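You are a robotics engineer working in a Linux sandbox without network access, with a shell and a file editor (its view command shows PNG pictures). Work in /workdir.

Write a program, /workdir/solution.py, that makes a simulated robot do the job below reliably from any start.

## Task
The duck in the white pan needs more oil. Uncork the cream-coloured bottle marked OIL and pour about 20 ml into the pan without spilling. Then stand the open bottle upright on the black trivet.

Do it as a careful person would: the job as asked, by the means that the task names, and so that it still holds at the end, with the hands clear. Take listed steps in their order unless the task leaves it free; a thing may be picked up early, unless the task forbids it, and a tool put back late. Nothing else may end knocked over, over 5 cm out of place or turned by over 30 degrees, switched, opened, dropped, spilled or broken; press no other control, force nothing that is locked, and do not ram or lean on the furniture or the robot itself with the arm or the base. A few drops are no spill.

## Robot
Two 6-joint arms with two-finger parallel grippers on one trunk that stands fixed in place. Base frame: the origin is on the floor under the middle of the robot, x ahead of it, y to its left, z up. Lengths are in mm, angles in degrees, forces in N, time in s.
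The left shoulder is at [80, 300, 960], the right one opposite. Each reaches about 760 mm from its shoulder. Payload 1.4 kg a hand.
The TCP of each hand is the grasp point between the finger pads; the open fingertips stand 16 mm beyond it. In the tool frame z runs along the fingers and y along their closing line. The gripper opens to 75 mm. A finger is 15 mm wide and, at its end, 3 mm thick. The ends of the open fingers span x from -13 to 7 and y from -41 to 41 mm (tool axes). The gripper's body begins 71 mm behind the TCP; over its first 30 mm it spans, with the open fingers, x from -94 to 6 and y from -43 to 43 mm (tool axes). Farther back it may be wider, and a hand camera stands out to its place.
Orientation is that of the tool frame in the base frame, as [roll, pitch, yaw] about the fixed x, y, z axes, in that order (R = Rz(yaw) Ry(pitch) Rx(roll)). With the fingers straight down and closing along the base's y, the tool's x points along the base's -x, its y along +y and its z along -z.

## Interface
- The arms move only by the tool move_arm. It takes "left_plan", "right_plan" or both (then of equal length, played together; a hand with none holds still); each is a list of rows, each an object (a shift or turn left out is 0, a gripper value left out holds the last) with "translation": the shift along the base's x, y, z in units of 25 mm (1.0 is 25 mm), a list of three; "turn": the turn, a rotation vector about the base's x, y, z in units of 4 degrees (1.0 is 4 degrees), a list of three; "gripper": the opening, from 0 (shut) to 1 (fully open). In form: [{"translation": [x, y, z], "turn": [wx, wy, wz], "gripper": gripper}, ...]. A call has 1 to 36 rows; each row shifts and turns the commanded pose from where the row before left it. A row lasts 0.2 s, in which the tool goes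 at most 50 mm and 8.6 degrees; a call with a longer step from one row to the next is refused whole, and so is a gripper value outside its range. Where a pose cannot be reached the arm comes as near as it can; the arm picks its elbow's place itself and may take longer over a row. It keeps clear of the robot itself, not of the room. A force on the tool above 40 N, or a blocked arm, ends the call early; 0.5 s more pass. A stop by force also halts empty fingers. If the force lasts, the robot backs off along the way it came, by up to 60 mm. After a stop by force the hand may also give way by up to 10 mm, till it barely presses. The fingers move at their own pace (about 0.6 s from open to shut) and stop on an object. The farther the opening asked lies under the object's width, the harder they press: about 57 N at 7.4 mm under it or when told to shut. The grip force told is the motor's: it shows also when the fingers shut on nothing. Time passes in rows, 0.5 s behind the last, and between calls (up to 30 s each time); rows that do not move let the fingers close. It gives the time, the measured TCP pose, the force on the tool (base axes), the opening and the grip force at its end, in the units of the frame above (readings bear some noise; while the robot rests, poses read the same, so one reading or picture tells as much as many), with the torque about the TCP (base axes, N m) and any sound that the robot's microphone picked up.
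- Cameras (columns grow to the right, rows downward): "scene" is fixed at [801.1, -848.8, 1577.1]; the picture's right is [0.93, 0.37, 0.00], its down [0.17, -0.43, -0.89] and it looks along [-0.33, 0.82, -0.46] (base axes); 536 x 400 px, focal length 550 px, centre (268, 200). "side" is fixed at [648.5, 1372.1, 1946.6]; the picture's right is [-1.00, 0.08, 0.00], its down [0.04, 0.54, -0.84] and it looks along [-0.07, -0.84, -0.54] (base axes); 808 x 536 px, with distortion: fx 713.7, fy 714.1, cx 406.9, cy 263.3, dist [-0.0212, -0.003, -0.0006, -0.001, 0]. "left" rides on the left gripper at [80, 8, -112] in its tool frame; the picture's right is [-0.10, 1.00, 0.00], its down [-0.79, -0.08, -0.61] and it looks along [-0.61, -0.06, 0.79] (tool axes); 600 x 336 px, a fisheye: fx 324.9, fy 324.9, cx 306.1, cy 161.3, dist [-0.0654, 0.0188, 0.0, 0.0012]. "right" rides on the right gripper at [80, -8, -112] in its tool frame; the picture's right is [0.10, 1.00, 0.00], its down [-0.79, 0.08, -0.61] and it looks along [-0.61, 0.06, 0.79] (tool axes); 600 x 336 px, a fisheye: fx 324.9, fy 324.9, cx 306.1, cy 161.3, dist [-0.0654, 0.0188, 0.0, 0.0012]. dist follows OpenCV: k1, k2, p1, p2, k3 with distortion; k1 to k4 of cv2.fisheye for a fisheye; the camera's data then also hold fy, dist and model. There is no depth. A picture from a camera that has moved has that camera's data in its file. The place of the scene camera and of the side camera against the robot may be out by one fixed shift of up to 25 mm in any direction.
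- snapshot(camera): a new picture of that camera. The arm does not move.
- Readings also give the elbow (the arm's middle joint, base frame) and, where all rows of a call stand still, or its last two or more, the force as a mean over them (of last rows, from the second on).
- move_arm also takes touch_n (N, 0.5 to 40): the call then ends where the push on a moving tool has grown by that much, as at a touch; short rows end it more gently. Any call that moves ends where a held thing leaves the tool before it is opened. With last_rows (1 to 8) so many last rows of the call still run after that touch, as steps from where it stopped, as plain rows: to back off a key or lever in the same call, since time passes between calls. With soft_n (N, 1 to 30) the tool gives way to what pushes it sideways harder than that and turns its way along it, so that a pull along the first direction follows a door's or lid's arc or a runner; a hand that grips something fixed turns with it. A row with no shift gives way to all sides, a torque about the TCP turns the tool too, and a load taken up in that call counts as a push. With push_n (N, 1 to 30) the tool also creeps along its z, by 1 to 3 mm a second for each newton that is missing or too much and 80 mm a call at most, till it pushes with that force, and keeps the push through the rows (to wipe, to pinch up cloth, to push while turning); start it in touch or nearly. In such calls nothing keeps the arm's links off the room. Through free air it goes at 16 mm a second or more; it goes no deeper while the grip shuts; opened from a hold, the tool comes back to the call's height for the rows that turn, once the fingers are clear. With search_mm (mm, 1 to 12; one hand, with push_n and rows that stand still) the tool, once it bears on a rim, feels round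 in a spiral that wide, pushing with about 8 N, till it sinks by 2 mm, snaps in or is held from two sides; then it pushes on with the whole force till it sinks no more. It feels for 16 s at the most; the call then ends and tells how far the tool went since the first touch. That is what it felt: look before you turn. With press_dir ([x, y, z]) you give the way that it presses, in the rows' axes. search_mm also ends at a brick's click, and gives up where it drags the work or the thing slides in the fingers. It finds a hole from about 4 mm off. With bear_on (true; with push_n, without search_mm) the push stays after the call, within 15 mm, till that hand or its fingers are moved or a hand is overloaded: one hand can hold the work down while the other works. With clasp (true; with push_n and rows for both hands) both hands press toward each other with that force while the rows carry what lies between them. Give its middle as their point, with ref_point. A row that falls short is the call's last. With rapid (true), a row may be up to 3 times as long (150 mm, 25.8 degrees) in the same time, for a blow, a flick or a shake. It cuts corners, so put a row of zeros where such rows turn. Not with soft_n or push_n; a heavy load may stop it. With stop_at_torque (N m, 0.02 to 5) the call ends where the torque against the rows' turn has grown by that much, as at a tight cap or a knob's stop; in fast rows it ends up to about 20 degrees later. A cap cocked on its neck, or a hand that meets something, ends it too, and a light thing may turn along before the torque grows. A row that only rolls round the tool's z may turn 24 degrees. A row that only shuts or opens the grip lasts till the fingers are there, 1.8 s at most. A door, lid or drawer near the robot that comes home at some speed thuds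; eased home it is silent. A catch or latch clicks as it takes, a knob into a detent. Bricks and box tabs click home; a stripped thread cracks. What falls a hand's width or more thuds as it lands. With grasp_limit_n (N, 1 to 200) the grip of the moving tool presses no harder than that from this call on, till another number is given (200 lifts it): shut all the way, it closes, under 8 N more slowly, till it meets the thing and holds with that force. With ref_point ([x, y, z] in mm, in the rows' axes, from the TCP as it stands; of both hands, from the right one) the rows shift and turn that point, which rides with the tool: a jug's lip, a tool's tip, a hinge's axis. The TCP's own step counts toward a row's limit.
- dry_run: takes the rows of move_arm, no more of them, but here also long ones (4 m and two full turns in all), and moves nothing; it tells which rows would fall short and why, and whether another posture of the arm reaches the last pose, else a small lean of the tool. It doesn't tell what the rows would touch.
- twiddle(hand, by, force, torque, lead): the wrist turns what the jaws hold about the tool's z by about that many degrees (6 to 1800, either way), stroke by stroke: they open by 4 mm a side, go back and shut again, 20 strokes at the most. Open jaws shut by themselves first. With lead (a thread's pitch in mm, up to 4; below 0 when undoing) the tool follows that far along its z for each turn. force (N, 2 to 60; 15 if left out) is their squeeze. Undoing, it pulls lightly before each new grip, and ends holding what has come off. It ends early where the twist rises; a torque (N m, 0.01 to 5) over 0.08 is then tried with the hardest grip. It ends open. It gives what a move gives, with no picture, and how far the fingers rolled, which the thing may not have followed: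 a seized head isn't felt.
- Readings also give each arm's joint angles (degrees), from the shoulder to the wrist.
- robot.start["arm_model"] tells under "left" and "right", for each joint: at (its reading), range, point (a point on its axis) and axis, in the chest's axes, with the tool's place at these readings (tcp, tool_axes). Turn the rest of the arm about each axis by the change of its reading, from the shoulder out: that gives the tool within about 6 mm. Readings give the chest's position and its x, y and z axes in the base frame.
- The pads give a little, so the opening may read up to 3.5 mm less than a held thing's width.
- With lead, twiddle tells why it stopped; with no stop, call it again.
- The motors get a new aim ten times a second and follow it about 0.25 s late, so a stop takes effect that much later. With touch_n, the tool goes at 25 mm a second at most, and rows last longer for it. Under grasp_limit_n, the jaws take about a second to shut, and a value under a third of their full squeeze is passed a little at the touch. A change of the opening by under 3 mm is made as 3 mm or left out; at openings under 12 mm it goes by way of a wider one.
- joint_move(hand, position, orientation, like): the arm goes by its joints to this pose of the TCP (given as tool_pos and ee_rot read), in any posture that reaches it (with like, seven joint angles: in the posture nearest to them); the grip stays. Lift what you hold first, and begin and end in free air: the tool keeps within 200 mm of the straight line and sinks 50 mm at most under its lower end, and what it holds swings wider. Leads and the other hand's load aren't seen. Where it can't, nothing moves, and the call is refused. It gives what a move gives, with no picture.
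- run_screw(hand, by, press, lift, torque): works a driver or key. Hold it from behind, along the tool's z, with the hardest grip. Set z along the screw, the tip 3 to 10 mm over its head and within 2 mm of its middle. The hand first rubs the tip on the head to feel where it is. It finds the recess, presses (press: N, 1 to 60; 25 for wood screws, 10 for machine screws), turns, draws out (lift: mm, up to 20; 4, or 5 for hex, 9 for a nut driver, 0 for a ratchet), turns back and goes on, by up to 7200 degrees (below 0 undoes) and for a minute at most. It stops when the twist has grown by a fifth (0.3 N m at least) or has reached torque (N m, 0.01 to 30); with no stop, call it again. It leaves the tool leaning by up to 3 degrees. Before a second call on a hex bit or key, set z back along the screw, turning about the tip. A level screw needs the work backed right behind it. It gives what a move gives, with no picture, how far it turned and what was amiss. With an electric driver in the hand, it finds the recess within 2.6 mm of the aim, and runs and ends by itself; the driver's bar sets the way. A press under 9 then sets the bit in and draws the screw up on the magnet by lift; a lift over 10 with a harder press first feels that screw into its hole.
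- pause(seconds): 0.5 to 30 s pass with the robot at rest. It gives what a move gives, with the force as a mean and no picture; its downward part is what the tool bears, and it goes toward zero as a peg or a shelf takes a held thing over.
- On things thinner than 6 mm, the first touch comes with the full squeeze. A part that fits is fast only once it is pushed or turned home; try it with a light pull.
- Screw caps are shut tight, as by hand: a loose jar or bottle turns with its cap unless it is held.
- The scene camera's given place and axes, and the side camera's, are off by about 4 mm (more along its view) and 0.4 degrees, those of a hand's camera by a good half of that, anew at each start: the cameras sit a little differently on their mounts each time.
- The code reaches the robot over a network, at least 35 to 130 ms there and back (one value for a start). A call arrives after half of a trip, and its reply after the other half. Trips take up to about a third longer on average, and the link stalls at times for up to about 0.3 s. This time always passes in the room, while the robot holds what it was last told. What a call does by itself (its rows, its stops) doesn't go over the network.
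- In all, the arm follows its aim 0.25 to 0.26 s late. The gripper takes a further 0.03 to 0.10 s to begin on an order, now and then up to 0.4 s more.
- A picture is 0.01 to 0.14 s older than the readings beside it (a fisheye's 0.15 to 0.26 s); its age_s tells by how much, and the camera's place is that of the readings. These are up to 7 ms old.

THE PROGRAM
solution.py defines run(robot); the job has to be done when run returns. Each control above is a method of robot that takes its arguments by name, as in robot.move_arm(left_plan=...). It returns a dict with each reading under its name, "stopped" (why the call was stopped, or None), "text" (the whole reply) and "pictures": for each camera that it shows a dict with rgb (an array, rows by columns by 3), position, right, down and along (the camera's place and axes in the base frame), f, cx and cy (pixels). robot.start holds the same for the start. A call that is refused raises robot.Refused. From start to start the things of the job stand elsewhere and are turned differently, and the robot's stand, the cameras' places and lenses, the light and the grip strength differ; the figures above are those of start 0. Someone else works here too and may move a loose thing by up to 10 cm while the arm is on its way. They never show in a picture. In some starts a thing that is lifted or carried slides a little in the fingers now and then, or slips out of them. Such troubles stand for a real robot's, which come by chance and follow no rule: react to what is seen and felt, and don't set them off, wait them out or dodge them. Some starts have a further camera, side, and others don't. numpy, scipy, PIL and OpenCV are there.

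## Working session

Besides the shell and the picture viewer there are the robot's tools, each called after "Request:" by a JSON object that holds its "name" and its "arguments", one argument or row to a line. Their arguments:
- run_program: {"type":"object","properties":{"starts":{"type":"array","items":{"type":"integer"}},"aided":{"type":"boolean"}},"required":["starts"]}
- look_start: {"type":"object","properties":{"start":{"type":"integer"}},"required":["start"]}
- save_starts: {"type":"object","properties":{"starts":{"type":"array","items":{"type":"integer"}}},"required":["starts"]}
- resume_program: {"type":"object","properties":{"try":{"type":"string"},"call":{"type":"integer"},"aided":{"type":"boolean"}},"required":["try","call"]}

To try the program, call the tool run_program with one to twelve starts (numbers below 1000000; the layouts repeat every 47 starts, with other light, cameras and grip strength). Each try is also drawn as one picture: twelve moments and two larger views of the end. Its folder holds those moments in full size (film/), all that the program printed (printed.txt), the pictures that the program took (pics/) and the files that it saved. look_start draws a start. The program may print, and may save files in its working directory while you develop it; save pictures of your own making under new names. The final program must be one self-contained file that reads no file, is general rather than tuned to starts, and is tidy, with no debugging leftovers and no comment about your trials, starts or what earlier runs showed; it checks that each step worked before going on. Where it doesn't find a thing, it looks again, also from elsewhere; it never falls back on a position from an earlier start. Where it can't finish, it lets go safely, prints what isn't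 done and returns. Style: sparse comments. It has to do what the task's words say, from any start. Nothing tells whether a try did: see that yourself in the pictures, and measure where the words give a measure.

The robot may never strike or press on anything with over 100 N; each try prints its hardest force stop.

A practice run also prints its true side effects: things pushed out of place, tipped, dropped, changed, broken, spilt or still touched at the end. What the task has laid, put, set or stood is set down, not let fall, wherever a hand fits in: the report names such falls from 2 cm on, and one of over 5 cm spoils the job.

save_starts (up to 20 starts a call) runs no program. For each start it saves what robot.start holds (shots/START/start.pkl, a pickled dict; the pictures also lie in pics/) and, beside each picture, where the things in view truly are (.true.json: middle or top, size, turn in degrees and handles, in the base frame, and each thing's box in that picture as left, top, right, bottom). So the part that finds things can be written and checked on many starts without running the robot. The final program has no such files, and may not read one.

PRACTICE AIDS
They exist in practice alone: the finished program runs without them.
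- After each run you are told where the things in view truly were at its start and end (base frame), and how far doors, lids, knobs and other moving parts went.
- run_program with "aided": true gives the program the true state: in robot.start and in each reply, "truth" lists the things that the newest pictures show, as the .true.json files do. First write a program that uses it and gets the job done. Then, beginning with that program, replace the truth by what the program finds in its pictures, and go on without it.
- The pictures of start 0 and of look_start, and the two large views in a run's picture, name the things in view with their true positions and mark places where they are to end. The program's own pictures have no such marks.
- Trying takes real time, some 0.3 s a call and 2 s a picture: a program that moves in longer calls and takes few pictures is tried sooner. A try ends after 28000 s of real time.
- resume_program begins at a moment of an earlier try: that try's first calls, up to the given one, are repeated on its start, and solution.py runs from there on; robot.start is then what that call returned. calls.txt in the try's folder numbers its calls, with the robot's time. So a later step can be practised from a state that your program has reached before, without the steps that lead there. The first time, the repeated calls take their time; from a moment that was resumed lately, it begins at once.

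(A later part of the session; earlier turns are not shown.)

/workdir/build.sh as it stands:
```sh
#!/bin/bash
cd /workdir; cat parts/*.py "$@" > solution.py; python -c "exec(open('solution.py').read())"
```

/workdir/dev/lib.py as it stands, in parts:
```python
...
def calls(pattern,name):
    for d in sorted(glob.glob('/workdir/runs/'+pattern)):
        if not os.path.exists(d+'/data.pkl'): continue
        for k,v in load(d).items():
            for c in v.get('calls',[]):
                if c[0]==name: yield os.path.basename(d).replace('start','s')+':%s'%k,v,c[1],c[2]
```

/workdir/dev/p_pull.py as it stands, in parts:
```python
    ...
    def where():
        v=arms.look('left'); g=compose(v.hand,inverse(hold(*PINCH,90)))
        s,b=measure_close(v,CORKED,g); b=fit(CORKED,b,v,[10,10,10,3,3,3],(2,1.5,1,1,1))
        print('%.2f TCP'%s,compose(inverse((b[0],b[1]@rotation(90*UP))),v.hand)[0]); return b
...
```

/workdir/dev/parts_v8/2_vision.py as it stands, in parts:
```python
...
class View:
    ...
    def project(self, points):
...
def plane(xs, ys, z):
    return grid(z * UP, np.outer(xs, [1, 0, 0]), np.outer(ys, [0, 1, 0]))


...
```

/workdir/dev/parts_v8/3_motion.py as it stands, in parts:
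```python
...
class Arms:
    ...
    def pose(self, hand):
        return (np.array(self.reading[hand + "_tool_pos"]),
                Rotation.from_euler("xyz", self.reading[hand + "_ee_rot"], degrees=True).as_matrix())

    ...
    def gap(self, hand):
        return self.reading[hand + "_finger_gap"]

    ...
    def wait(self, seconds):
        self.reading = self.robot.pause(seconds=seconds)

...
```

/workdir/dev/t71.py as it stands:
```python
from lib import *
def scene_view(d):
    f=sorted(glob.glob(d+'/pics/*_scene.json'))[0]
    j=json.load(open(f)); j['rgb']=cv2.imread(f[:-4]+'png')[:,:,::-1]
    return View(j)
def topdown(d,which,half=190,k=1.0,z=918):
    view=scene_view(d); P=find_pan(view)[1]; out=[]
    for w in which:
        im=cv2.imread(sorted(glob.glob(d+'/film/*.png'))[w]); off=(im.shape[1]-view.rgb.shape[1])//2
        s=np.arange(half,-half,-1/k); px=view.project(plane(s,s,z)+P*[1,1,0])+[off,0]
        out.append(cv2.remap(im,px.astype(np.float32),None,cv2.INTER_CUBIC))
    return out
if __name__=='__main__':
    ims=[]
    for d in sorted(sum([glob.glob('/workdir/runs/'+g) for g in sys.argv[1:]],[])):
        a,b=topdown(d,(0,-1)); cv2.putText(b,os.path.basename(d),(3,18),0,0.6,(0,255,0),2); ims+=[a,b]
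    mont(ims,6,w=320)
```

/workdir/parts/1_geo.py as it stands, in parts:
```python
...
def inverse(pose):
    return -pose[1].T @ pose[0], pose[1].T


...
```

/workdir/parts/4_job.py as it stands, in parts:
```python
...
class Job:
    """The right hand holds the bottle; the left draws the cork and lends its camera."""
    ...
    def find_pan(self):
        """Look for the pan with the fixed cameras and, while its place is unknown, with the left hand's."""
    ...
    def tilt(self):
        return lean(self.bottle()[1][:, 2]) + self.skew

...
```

View /workdir/dev/v.png

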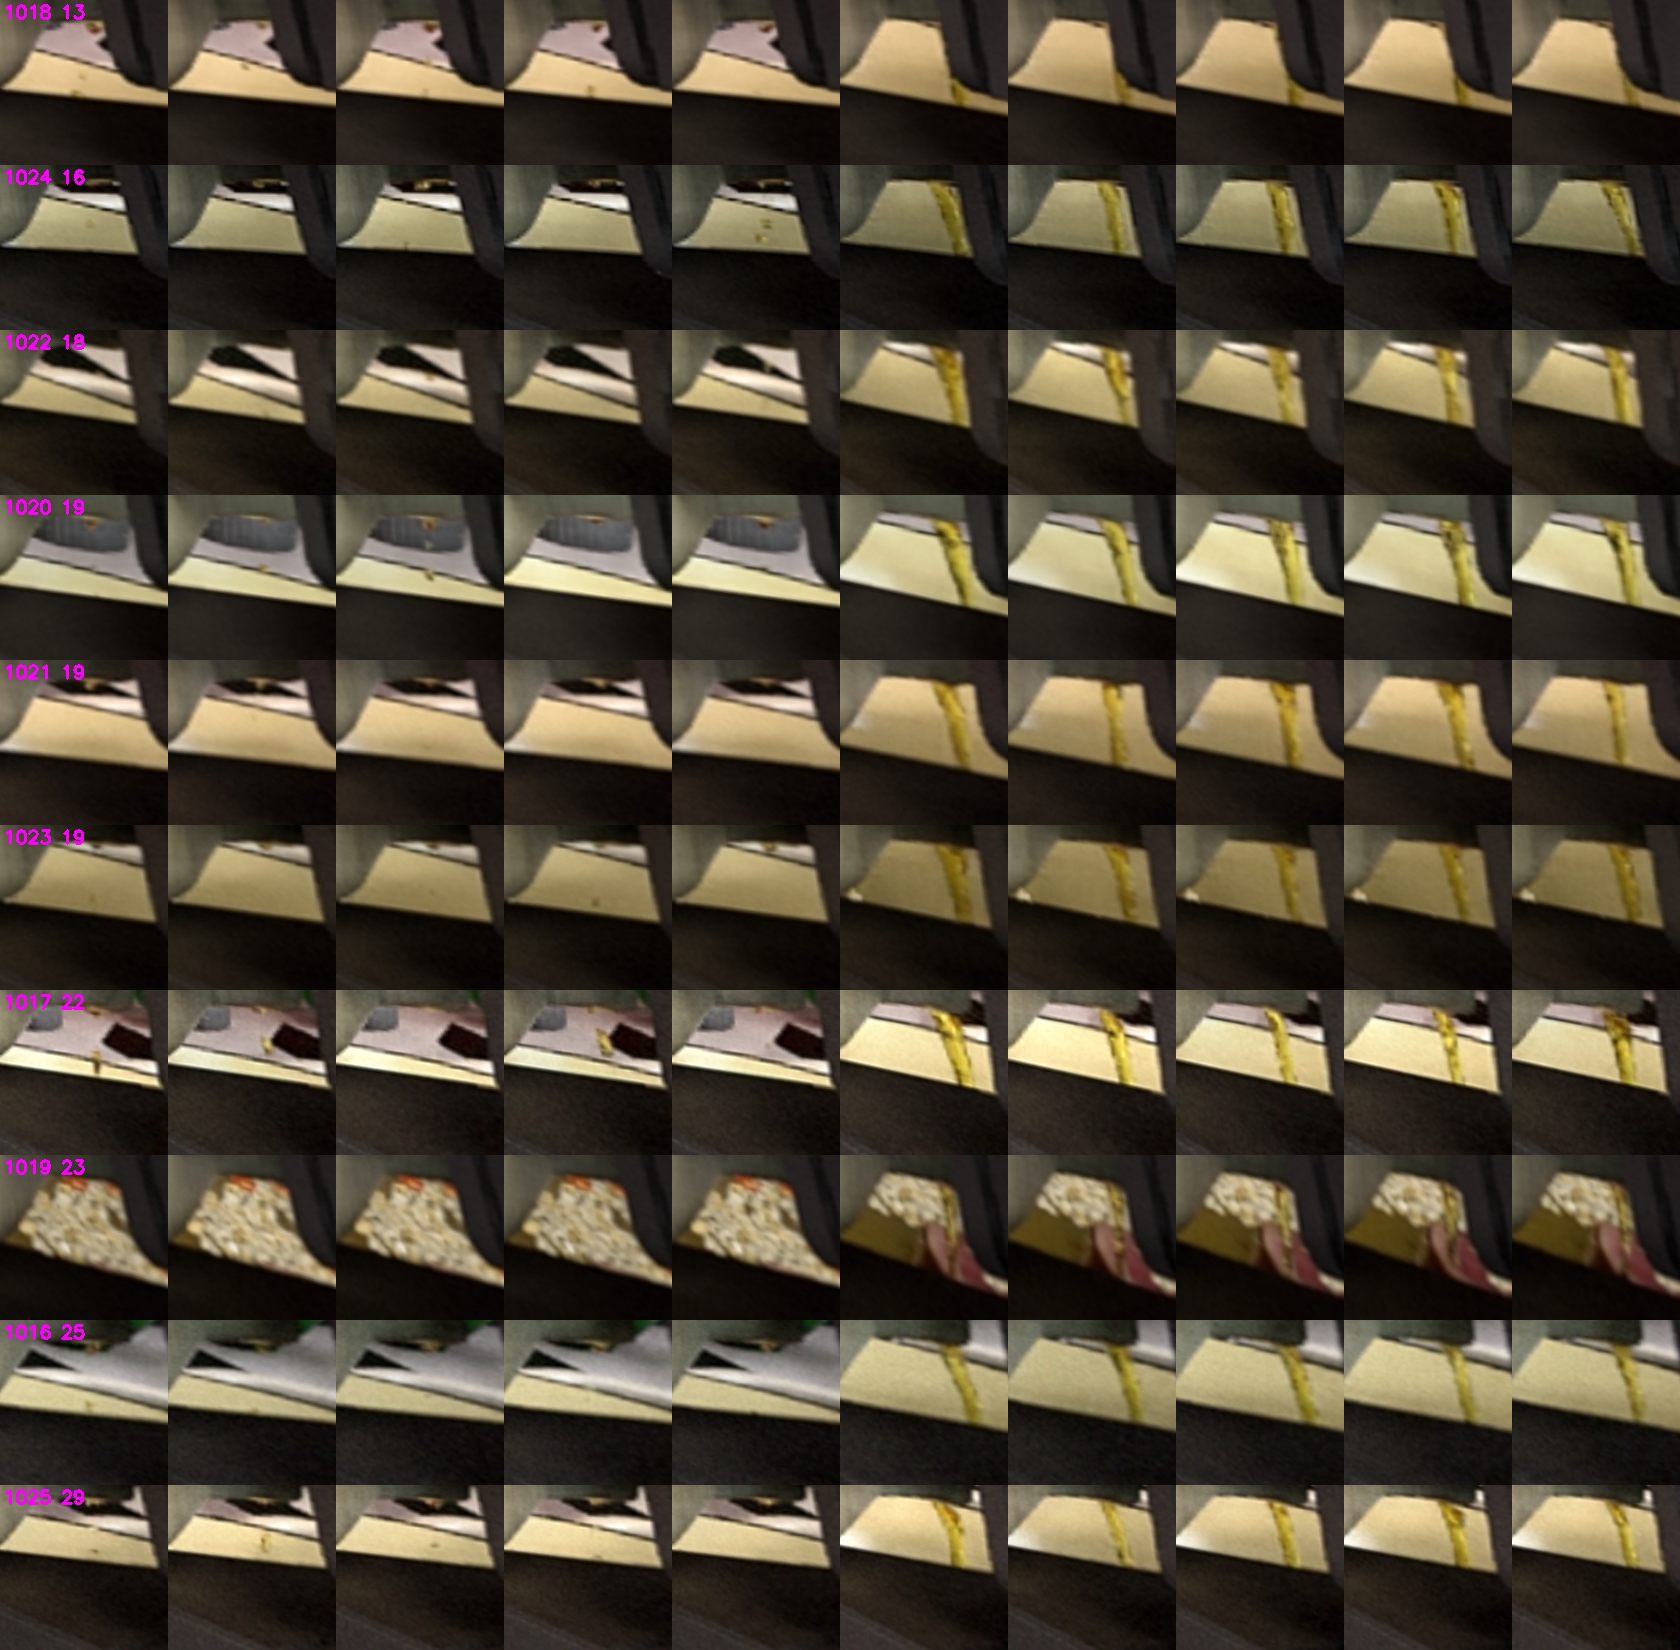

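```bash
cd /workdir/runs; for p in "077_start1025 099_start1025" "077_start1018 087_start1018" "077_start1016 083_start1016"; do set -- $p; echo $p; wc -l $1/calls.txt $2/calls.txt | head -2; diff <(head -343 $1/calls.txt) <(head -343 $2/calls.txt) | head -8; head -3 $2/calls.txt; tail -12 $2/calls.txt | tr '\n' ';'; echo; ls $1/film $2/film | tr '\n' ' '; echo; done
```

```text
077_start1025 099_start1025
  364 077_start1025/calls.txt
  353 099_start1025/calls.txt
114,185c114,185
< 114 143.9 s move_arm
< 115 144.0 s snapshot
< 116 144.1 s snapshot
< 117 144.3 s snapshot
< 118 144.4 s snapshot
< 119 144.6 s snapshot
< 120 145.8 s move_arm
1 1.2 s move_arm
2 1.3 s snapshot
3 1.4 s snapshot
342 217.6 s pause;343 221.2 s move_arm;344 222.6 s move_arm;345 225.8 s move_arm;346 229.4 s move_arm;347 231.2 s move_arm;348 233.6 s move_arm;349 236.0 s move_arm;350 237.4 s move_arm;351 245.0 s pause;352 246.7 s move_arm;353 251.4 s move_arm;
077_start1025/film: 00_0s.png 01_13s.png 02_33s.png 03_51s.png 04_70s.png 05_87s.png 06_111s.png 07_126s.png 08_146s.png 09_173s.png 10_213s.png 11_241s.png  099_start1025/film: 00_130s.png 01_139s.png 02_146s.png 03_154s.png 04_163s.png 05_173s.png 06_192s.png 07_202s.png 08_214s.png 09_226s.png 10_245s.png 11_252s.png 
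077_start1018 087_start1018
  326 077_start1018/calls.txt
  315 087_start1018/calls.txt
118,150c118,150
< 118 137.8 s move_arm
< 119 137.9 s snapshot
< 120 138.1 s snapshot
< 121 138.3 s snapshot
< 122 138.4 s snapshot
< 123 138.6 s snapshot
< 124 139.8 s move_arm
1 2.0 s move_arm
2 3.0 s move_arm
3 3.1 s snapshot
304 198.8 s pause;305 202.7 s move_arm;306 204.1 s move_arm;307 207.3 s move_arm;308 210.9 s move_arm;309 212.7 s move_arm;310 215.1 s move_arm;311 217.5 s move_arm;312 219.7 s move_arm;313 227.3 s pause;314 228.9 s move_arm;315 233.8 s move_arm;
077_start1018/film: 00_0s.png 01_14s.png 02_36s.png 03_54s.png 04_71s.png 05_89s.png 06_105s.png 07_120s.png 08_140s.png 09_164s.png 10_191s.png 11_224s.png  087_start1018/film: 00_120s.png 01_126s.png 02_133s.png 03_148s.png 04_156s.png 05_164s.png 06_173s.png 07_183s.png 08_193s.png 09_215s.png 10_227s.png 11_234s.png 
077_start1016 083_start1016
  301 077_start1016/calls.txt
  290 083_start1016/calls.txt
243,301c243,290
< 243 193.9 s move_arm
< 244 194.0 s snapshot
< 245 194.2 s snapshot
< 246 194.4 s snapshot
< 247 194.6 s snapshot
< 248 194.8 s snapshot
< 249 196.1 s move_arm
1 1.3 s move_arm
2 1.4 s snapshot
3 1.6 s snapshot
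279 207.0 s pause;280 210.7 s move_arm;281 212.1 s move_arm;282 215.3 s move_arm;283 219.0 s move_arm;284 220.8 s move_arm;285 223.3 s move_arm;286 225.7 s move_arm;287 227.0 s move_arm;288 234.6 s pause;289 236.2 s move_arm;290 241.1 s move_arm;
077_start1016/film: 00_0s.png 01_14s.png 02_32s.png 03_50s.png 04_68s.png 05_84s.png 06_109s.png 07_127s.png 08_145s.png 09_170s.png 10_201s.png 11_232s.png  083_start1016/film: 00_130s.png 01_139s.png 02_147s.png 03_155s.png 04_164s.png 05_173s.png 06_192s.png 07_203s.png 08_215s.png 09_227s.png 10_241s.png 11_241s.png 
```

```bash
cd /workdir/runs; python - <<'EOF'
import glob,numpy as np
def C(d): return [(l.split()[3],float(l.split()[1])) for l in open(d+'/calls.txt') if l[0].isdigit()]
for n,dose in ((1016,25),(1017,22),(1018,13),(1019,23),(1020,19),(1021,19),(1022,18),(1023,19),(1024,16),(1025,29)):
    ds=sorted(glob.glob('0[89]*_start%d'%n)); a=C('077_start%d'%n); b=C(ds[-1])[:-10]
    d=np.array([y[1]-x[1] for x,y in zip(a,b)]); j=np.diff(np.r_[0,d])
    print(n,dose,len(b),'end diff %.1f'%d[-1],[(i+1,a[i][0][0],round(j[i],1)) for i in np.where(abs(j)>0.15)[0]][:14],'first',next((i+1 for i in range(len(d)) if abs(d[i])>0.01),None))
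EOF
paste <(sed -n 100,121p 077_start1025/calls.txt) <(sed -n 100,121p 099_start1025/calls.txt);  paste <(sed -n 105,125p 077_start1018/calls.txt) <(sed -n 105,125p 087_start1018/calls.txt)
```

```text
1016 25 280 end diff -0.1 [] first 243
1017 22 340 end diff 0.0 [] first None
1018 13 305 end diff -0.5 [(np.int64(214), 'm', np.float64(-0.2)), (np.int64(226), 'm', np.float64(-0.2)), (np.int64(268), 'm', np.float64(0.2)), (np.int64(305), 'm', np.float64(-0.2))] first 118
1019 23 689 end diff 0.0 [] first None
1020 19 264 end diff 0.0 [] first None
1021 19 299 end diff 0.0 [] first None
1022 18 233 end diff 0.0 [] first None
1023 19 292 end diff 0.0 [] first None
1024 16 305 end diff 0.0 [] first None
1025 29 343 end diff 0.2 [(np.int64(258), 'm', np.float64(-0.2)), (np.int64(306), 'm', np.float64(0.2))] first 114
100 129.8 s snapshot	100 129.8 s snapshot
101 131.1 s move_arm	101 131.1 s move_arm
102 136.1 s move_arm	102 136.1 s move_arm
103 136.2 s snapshot	103 136.2 s snapshot
104 136.4 s snapshot	104 136.4 s snapshot
105 138.8 s move_arm	105 138.8 s move_arm
106 140.2 s move_arm	106 140.2 s move_arm
107 141.6 s move_arm	107 141.6 s move_arm
108 141.8 s snapshot	108 141.8 s snapshot
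109 142.0 s snapshot	109 142.0 s snapshot
110 142.2 s snapshot	110 142.2 s snapshot
111 142.3 s snapshot	111 142.3 s snapshot
112 142.5 s snapshot	112 142.5 s snapshot
113 142.6 s snapshot	113 142.6 s snapshot
114 143.9 s move_arm	114 143.8 s move_arm
115 144.0 s snapshot	115 143.9 s snapshot
116 144.1 s snapshot	116 144.0 s snapshot
117 144.3 s snapshot	117 144.2 s snapshot
118 144.4 s snapshot	118 144.3 s snapshot
119 144.6 s snapshot	119 144.5 s snapshot
120 145.8 s move_arm	120 145.7 s move_arm
121 145.9 s snapshot	121 145.8 s snapshot
105 132.8 s snapshot	105 132.8 s snapshot
106 134.0 s move_arm	106 134.0 s move_arm
107 134.1 s snapshot	107 134.1 s snapshot
108 134.2 s snapshot	108 134.2 s snapshot
109 134.4 s snapshot	109 134.4 s snapshot
110 134.6 s snapshot	110 134.6 s snapshot
111 134.8 s snapshot	111 134.8 s snapshot
112 135.9 s move_arm	112 135.9 s move_arm
113 136.0 s snapshot	113 136.0 s snapshot
114 136.2 s snapshot	114 136.2 s snapshot
115 136.3 s snapshot	115 136.3 s snapshot
116 136.5 s snapshot	116 136.5 s snapshot
117 136.7 s snapshot	117 136.7 s snapshot
118 137.8 s move_arm	118 137.9 s move_arm
119 137.9 s snapshot	119 138.1 s snapshot
120 138.1 s snapshot	120 138.2 s snapshot
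121 138.3 s snapshot	121 138.4 s snapshot
122 138.4 s snapshot	122 138.5 s snapshot
123 138.6 s snapshot	123 138.7 s snapshot
124 139.8 s move_arm	124 139.9 s move_arm
125 139.9 s snapshot	125 140.0 s snapshot
```

```bash
cd /workdir/dev && cat > t85.py <<'EOF'
from t71 import *
def td(d0,d,half=110,k=1.8,z=910):
    view=scene_view(d0); P=find_pan(view)[1]
    im=cv2.imread(sorted(glob.glob(d+'/film/*.png'))[-1]); off=(im.shape[1]-view.rgb.shape[1])//2
    s=np.arange(half,-half,-1/k); px=view.project(plane(s,s,z)+P*[1,1,0])+[off,0]
    return cv2.remap(im,px.astype(np.float32),None,cv2.INTER_CUBIC)
rows=[]
for n in (1025,1018,1016,1024):
    d0='/workdir/runs/077_start%d'%n; b,a=sorted(glob.glob('/workdir/runs/0[89]*_start%d'%n))
    ims=[td(d0,x) for x in (b,d0,a)]
    y=[np.log(i.astype(np.float32)+8)@[-1,1,0] for i in ims]
    dy=[cv2.applyColorMap(np.clip(cv2.GaussianBlur(v-y[0],(0,0),3)*300+40,0,255).astype(np.uint8),cv2.COLORMAP_JET) for v in y[1:]]
    for im,l in zip(ims+dy,('dry','real','replay','real-dry','replay-dry')): cv2.putText(im,'%d %s'%(n,l),(3,18),0,0.6,(255,0,255),2)
    rows.append(np.hstack(ims+dy))
cv2.imwrite('v.png',np.vstack(rows))
EOF
python t85.py
```

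```text
(no output)
```

View /workdir/dev/v.png

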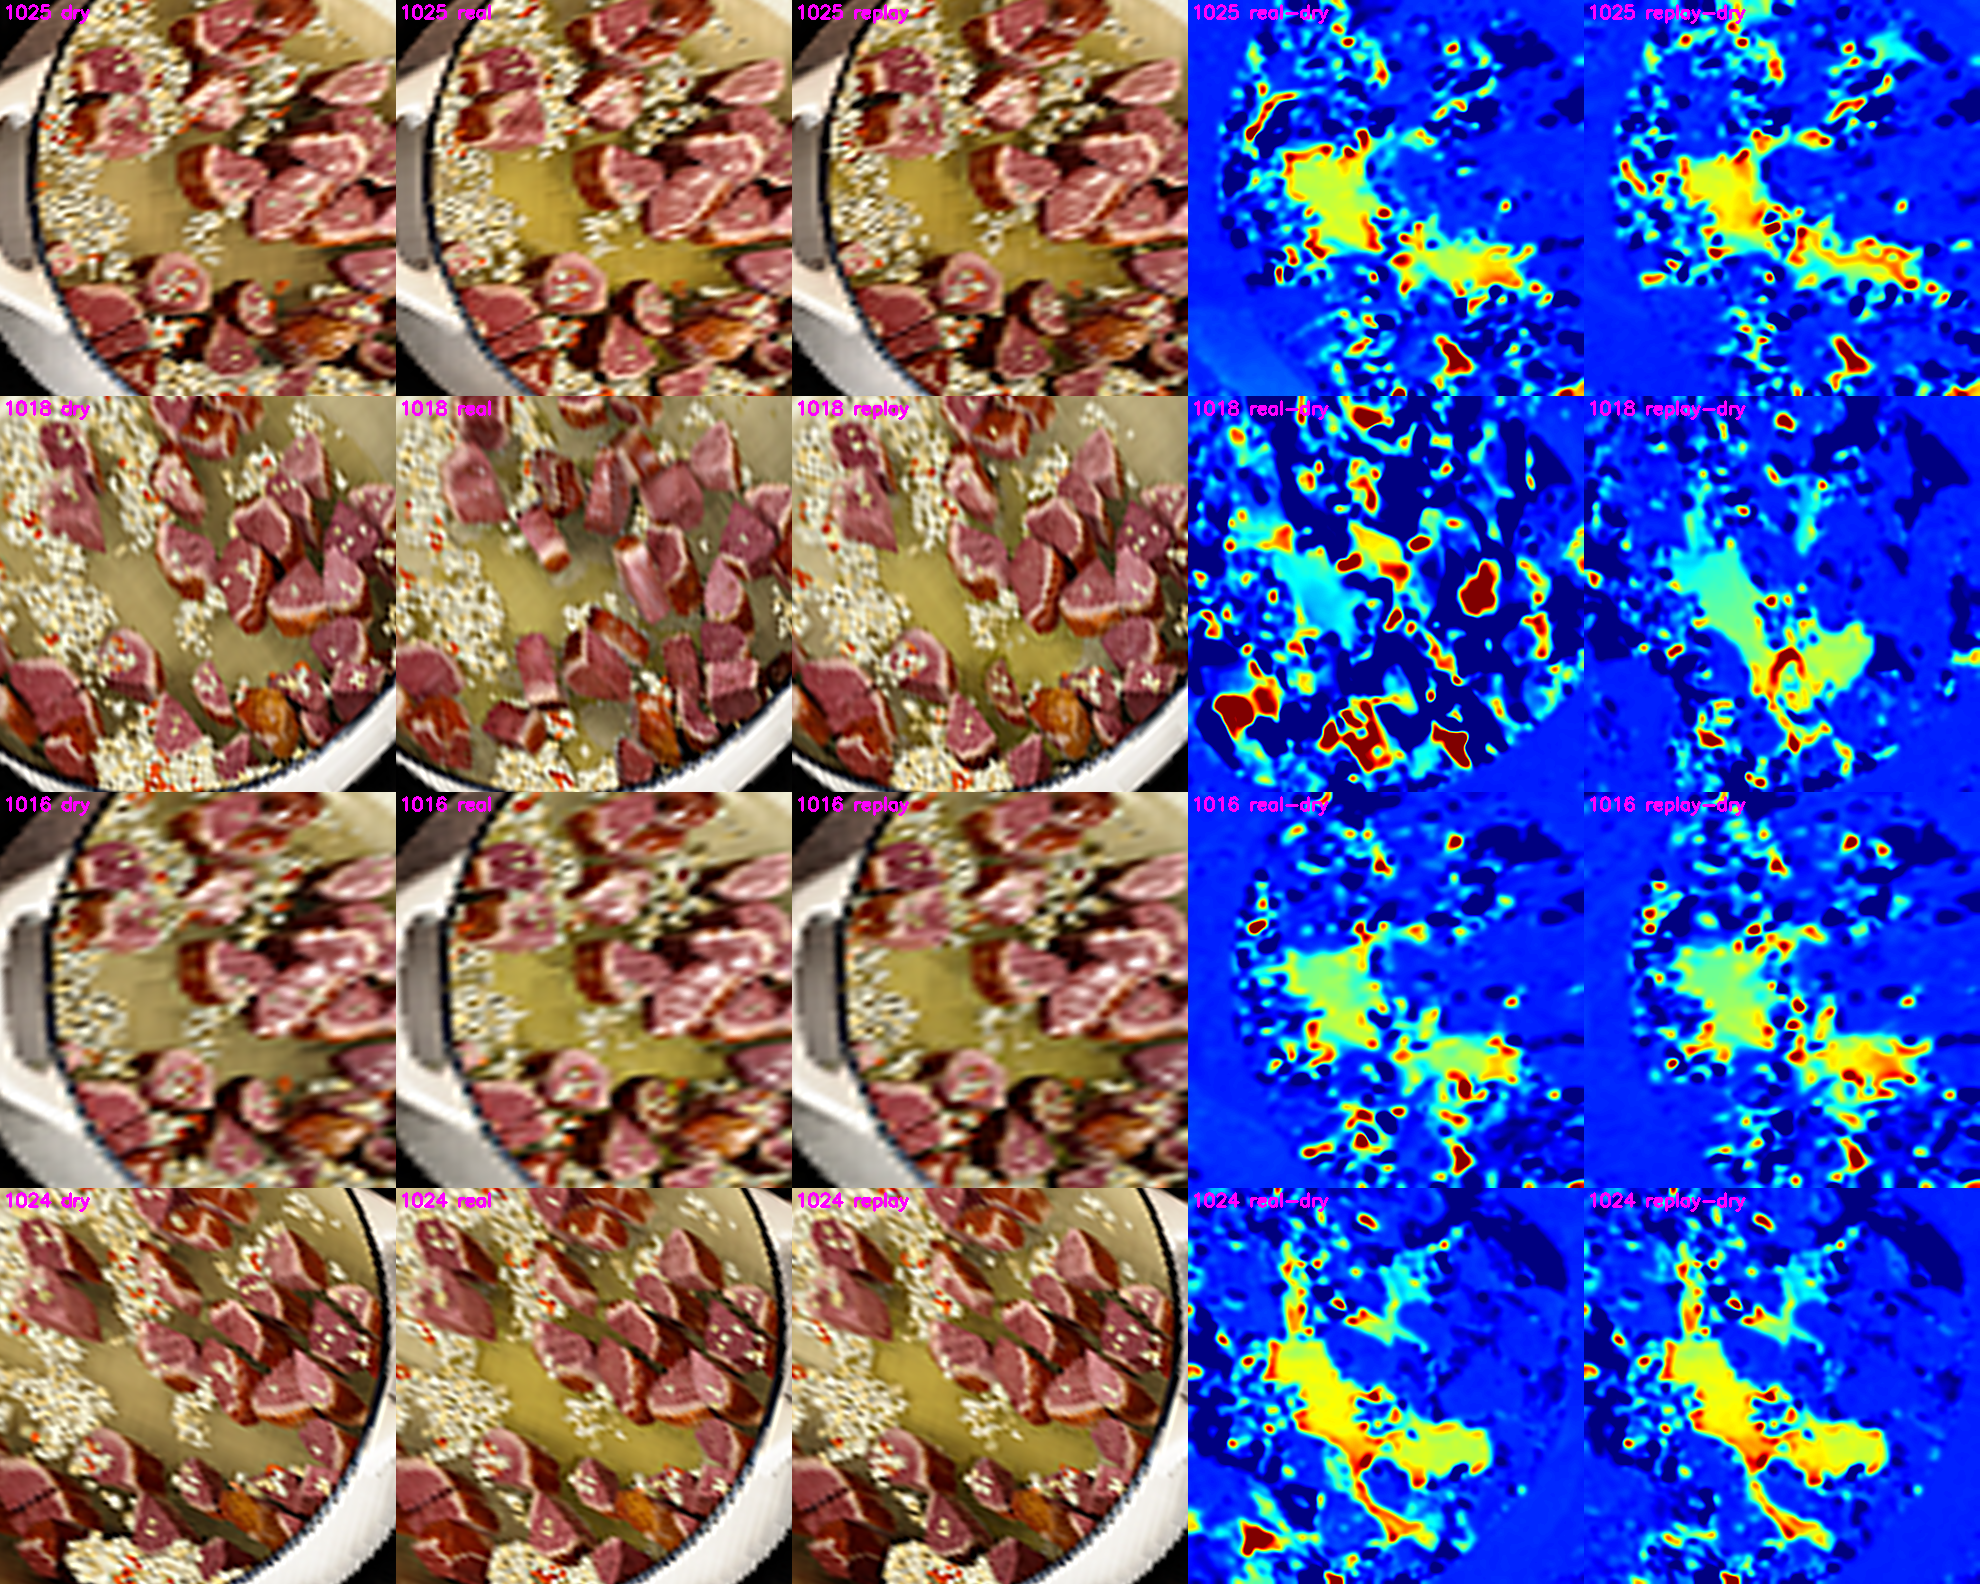

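```bash
cd /workdir && cat > dev/dump2.py <<'EOF'


# ---- development only: empty the bottle on the counter, to measure what was left
def dump(self):
    arms=self.arms; robot=arms.robot
    def axes(): return arms.pose('right')[1]
    def move(shift=(0,0,0),turn=(0,0,0),n=2):
        row={'translation':(np.array(shift)/25/n).tolist(),'turn':(np.array(turn)/4/n).tolist()}
        arms.reading=x=robot.move_arm(right_plan=[row]*n+[{'translation':[0,0,0]}])
        if x['stopped']: print(x['stopped'])
    p=lambda:arms.pose('right')[0]
    move((0,0,max(0,1130-p()[2])),n=3)
    move(np.array([500,-230,1120])-p(),n=12)
    move(turn=-85*axes()[:,2],n=14); move((0,0,1010-p()[2]),n=5)
    for i in range(3): move(turn=-15*axes()[:,2],n=8)
    arms.wait(7); print('gap',arms.gap('right'),'grip %.0f'%inverse(self.held)[0][2],'dumped at %.0f'%self.tilt(),'tilts',np.round(TILTS[-4:],2))
    move((0,0,100),n=4); move(turn=130*axes()[:,2],n=20)
TILTS=[]
_roll=Job.roll
def roll(self,angle):
    _roll(self,angle); TILTS.append(self.tilt())
Job.roll=roll
Job.stand_on_trivet=dump
EOF
./build.sh dev/dump2.py
```

```text
(no output)
```

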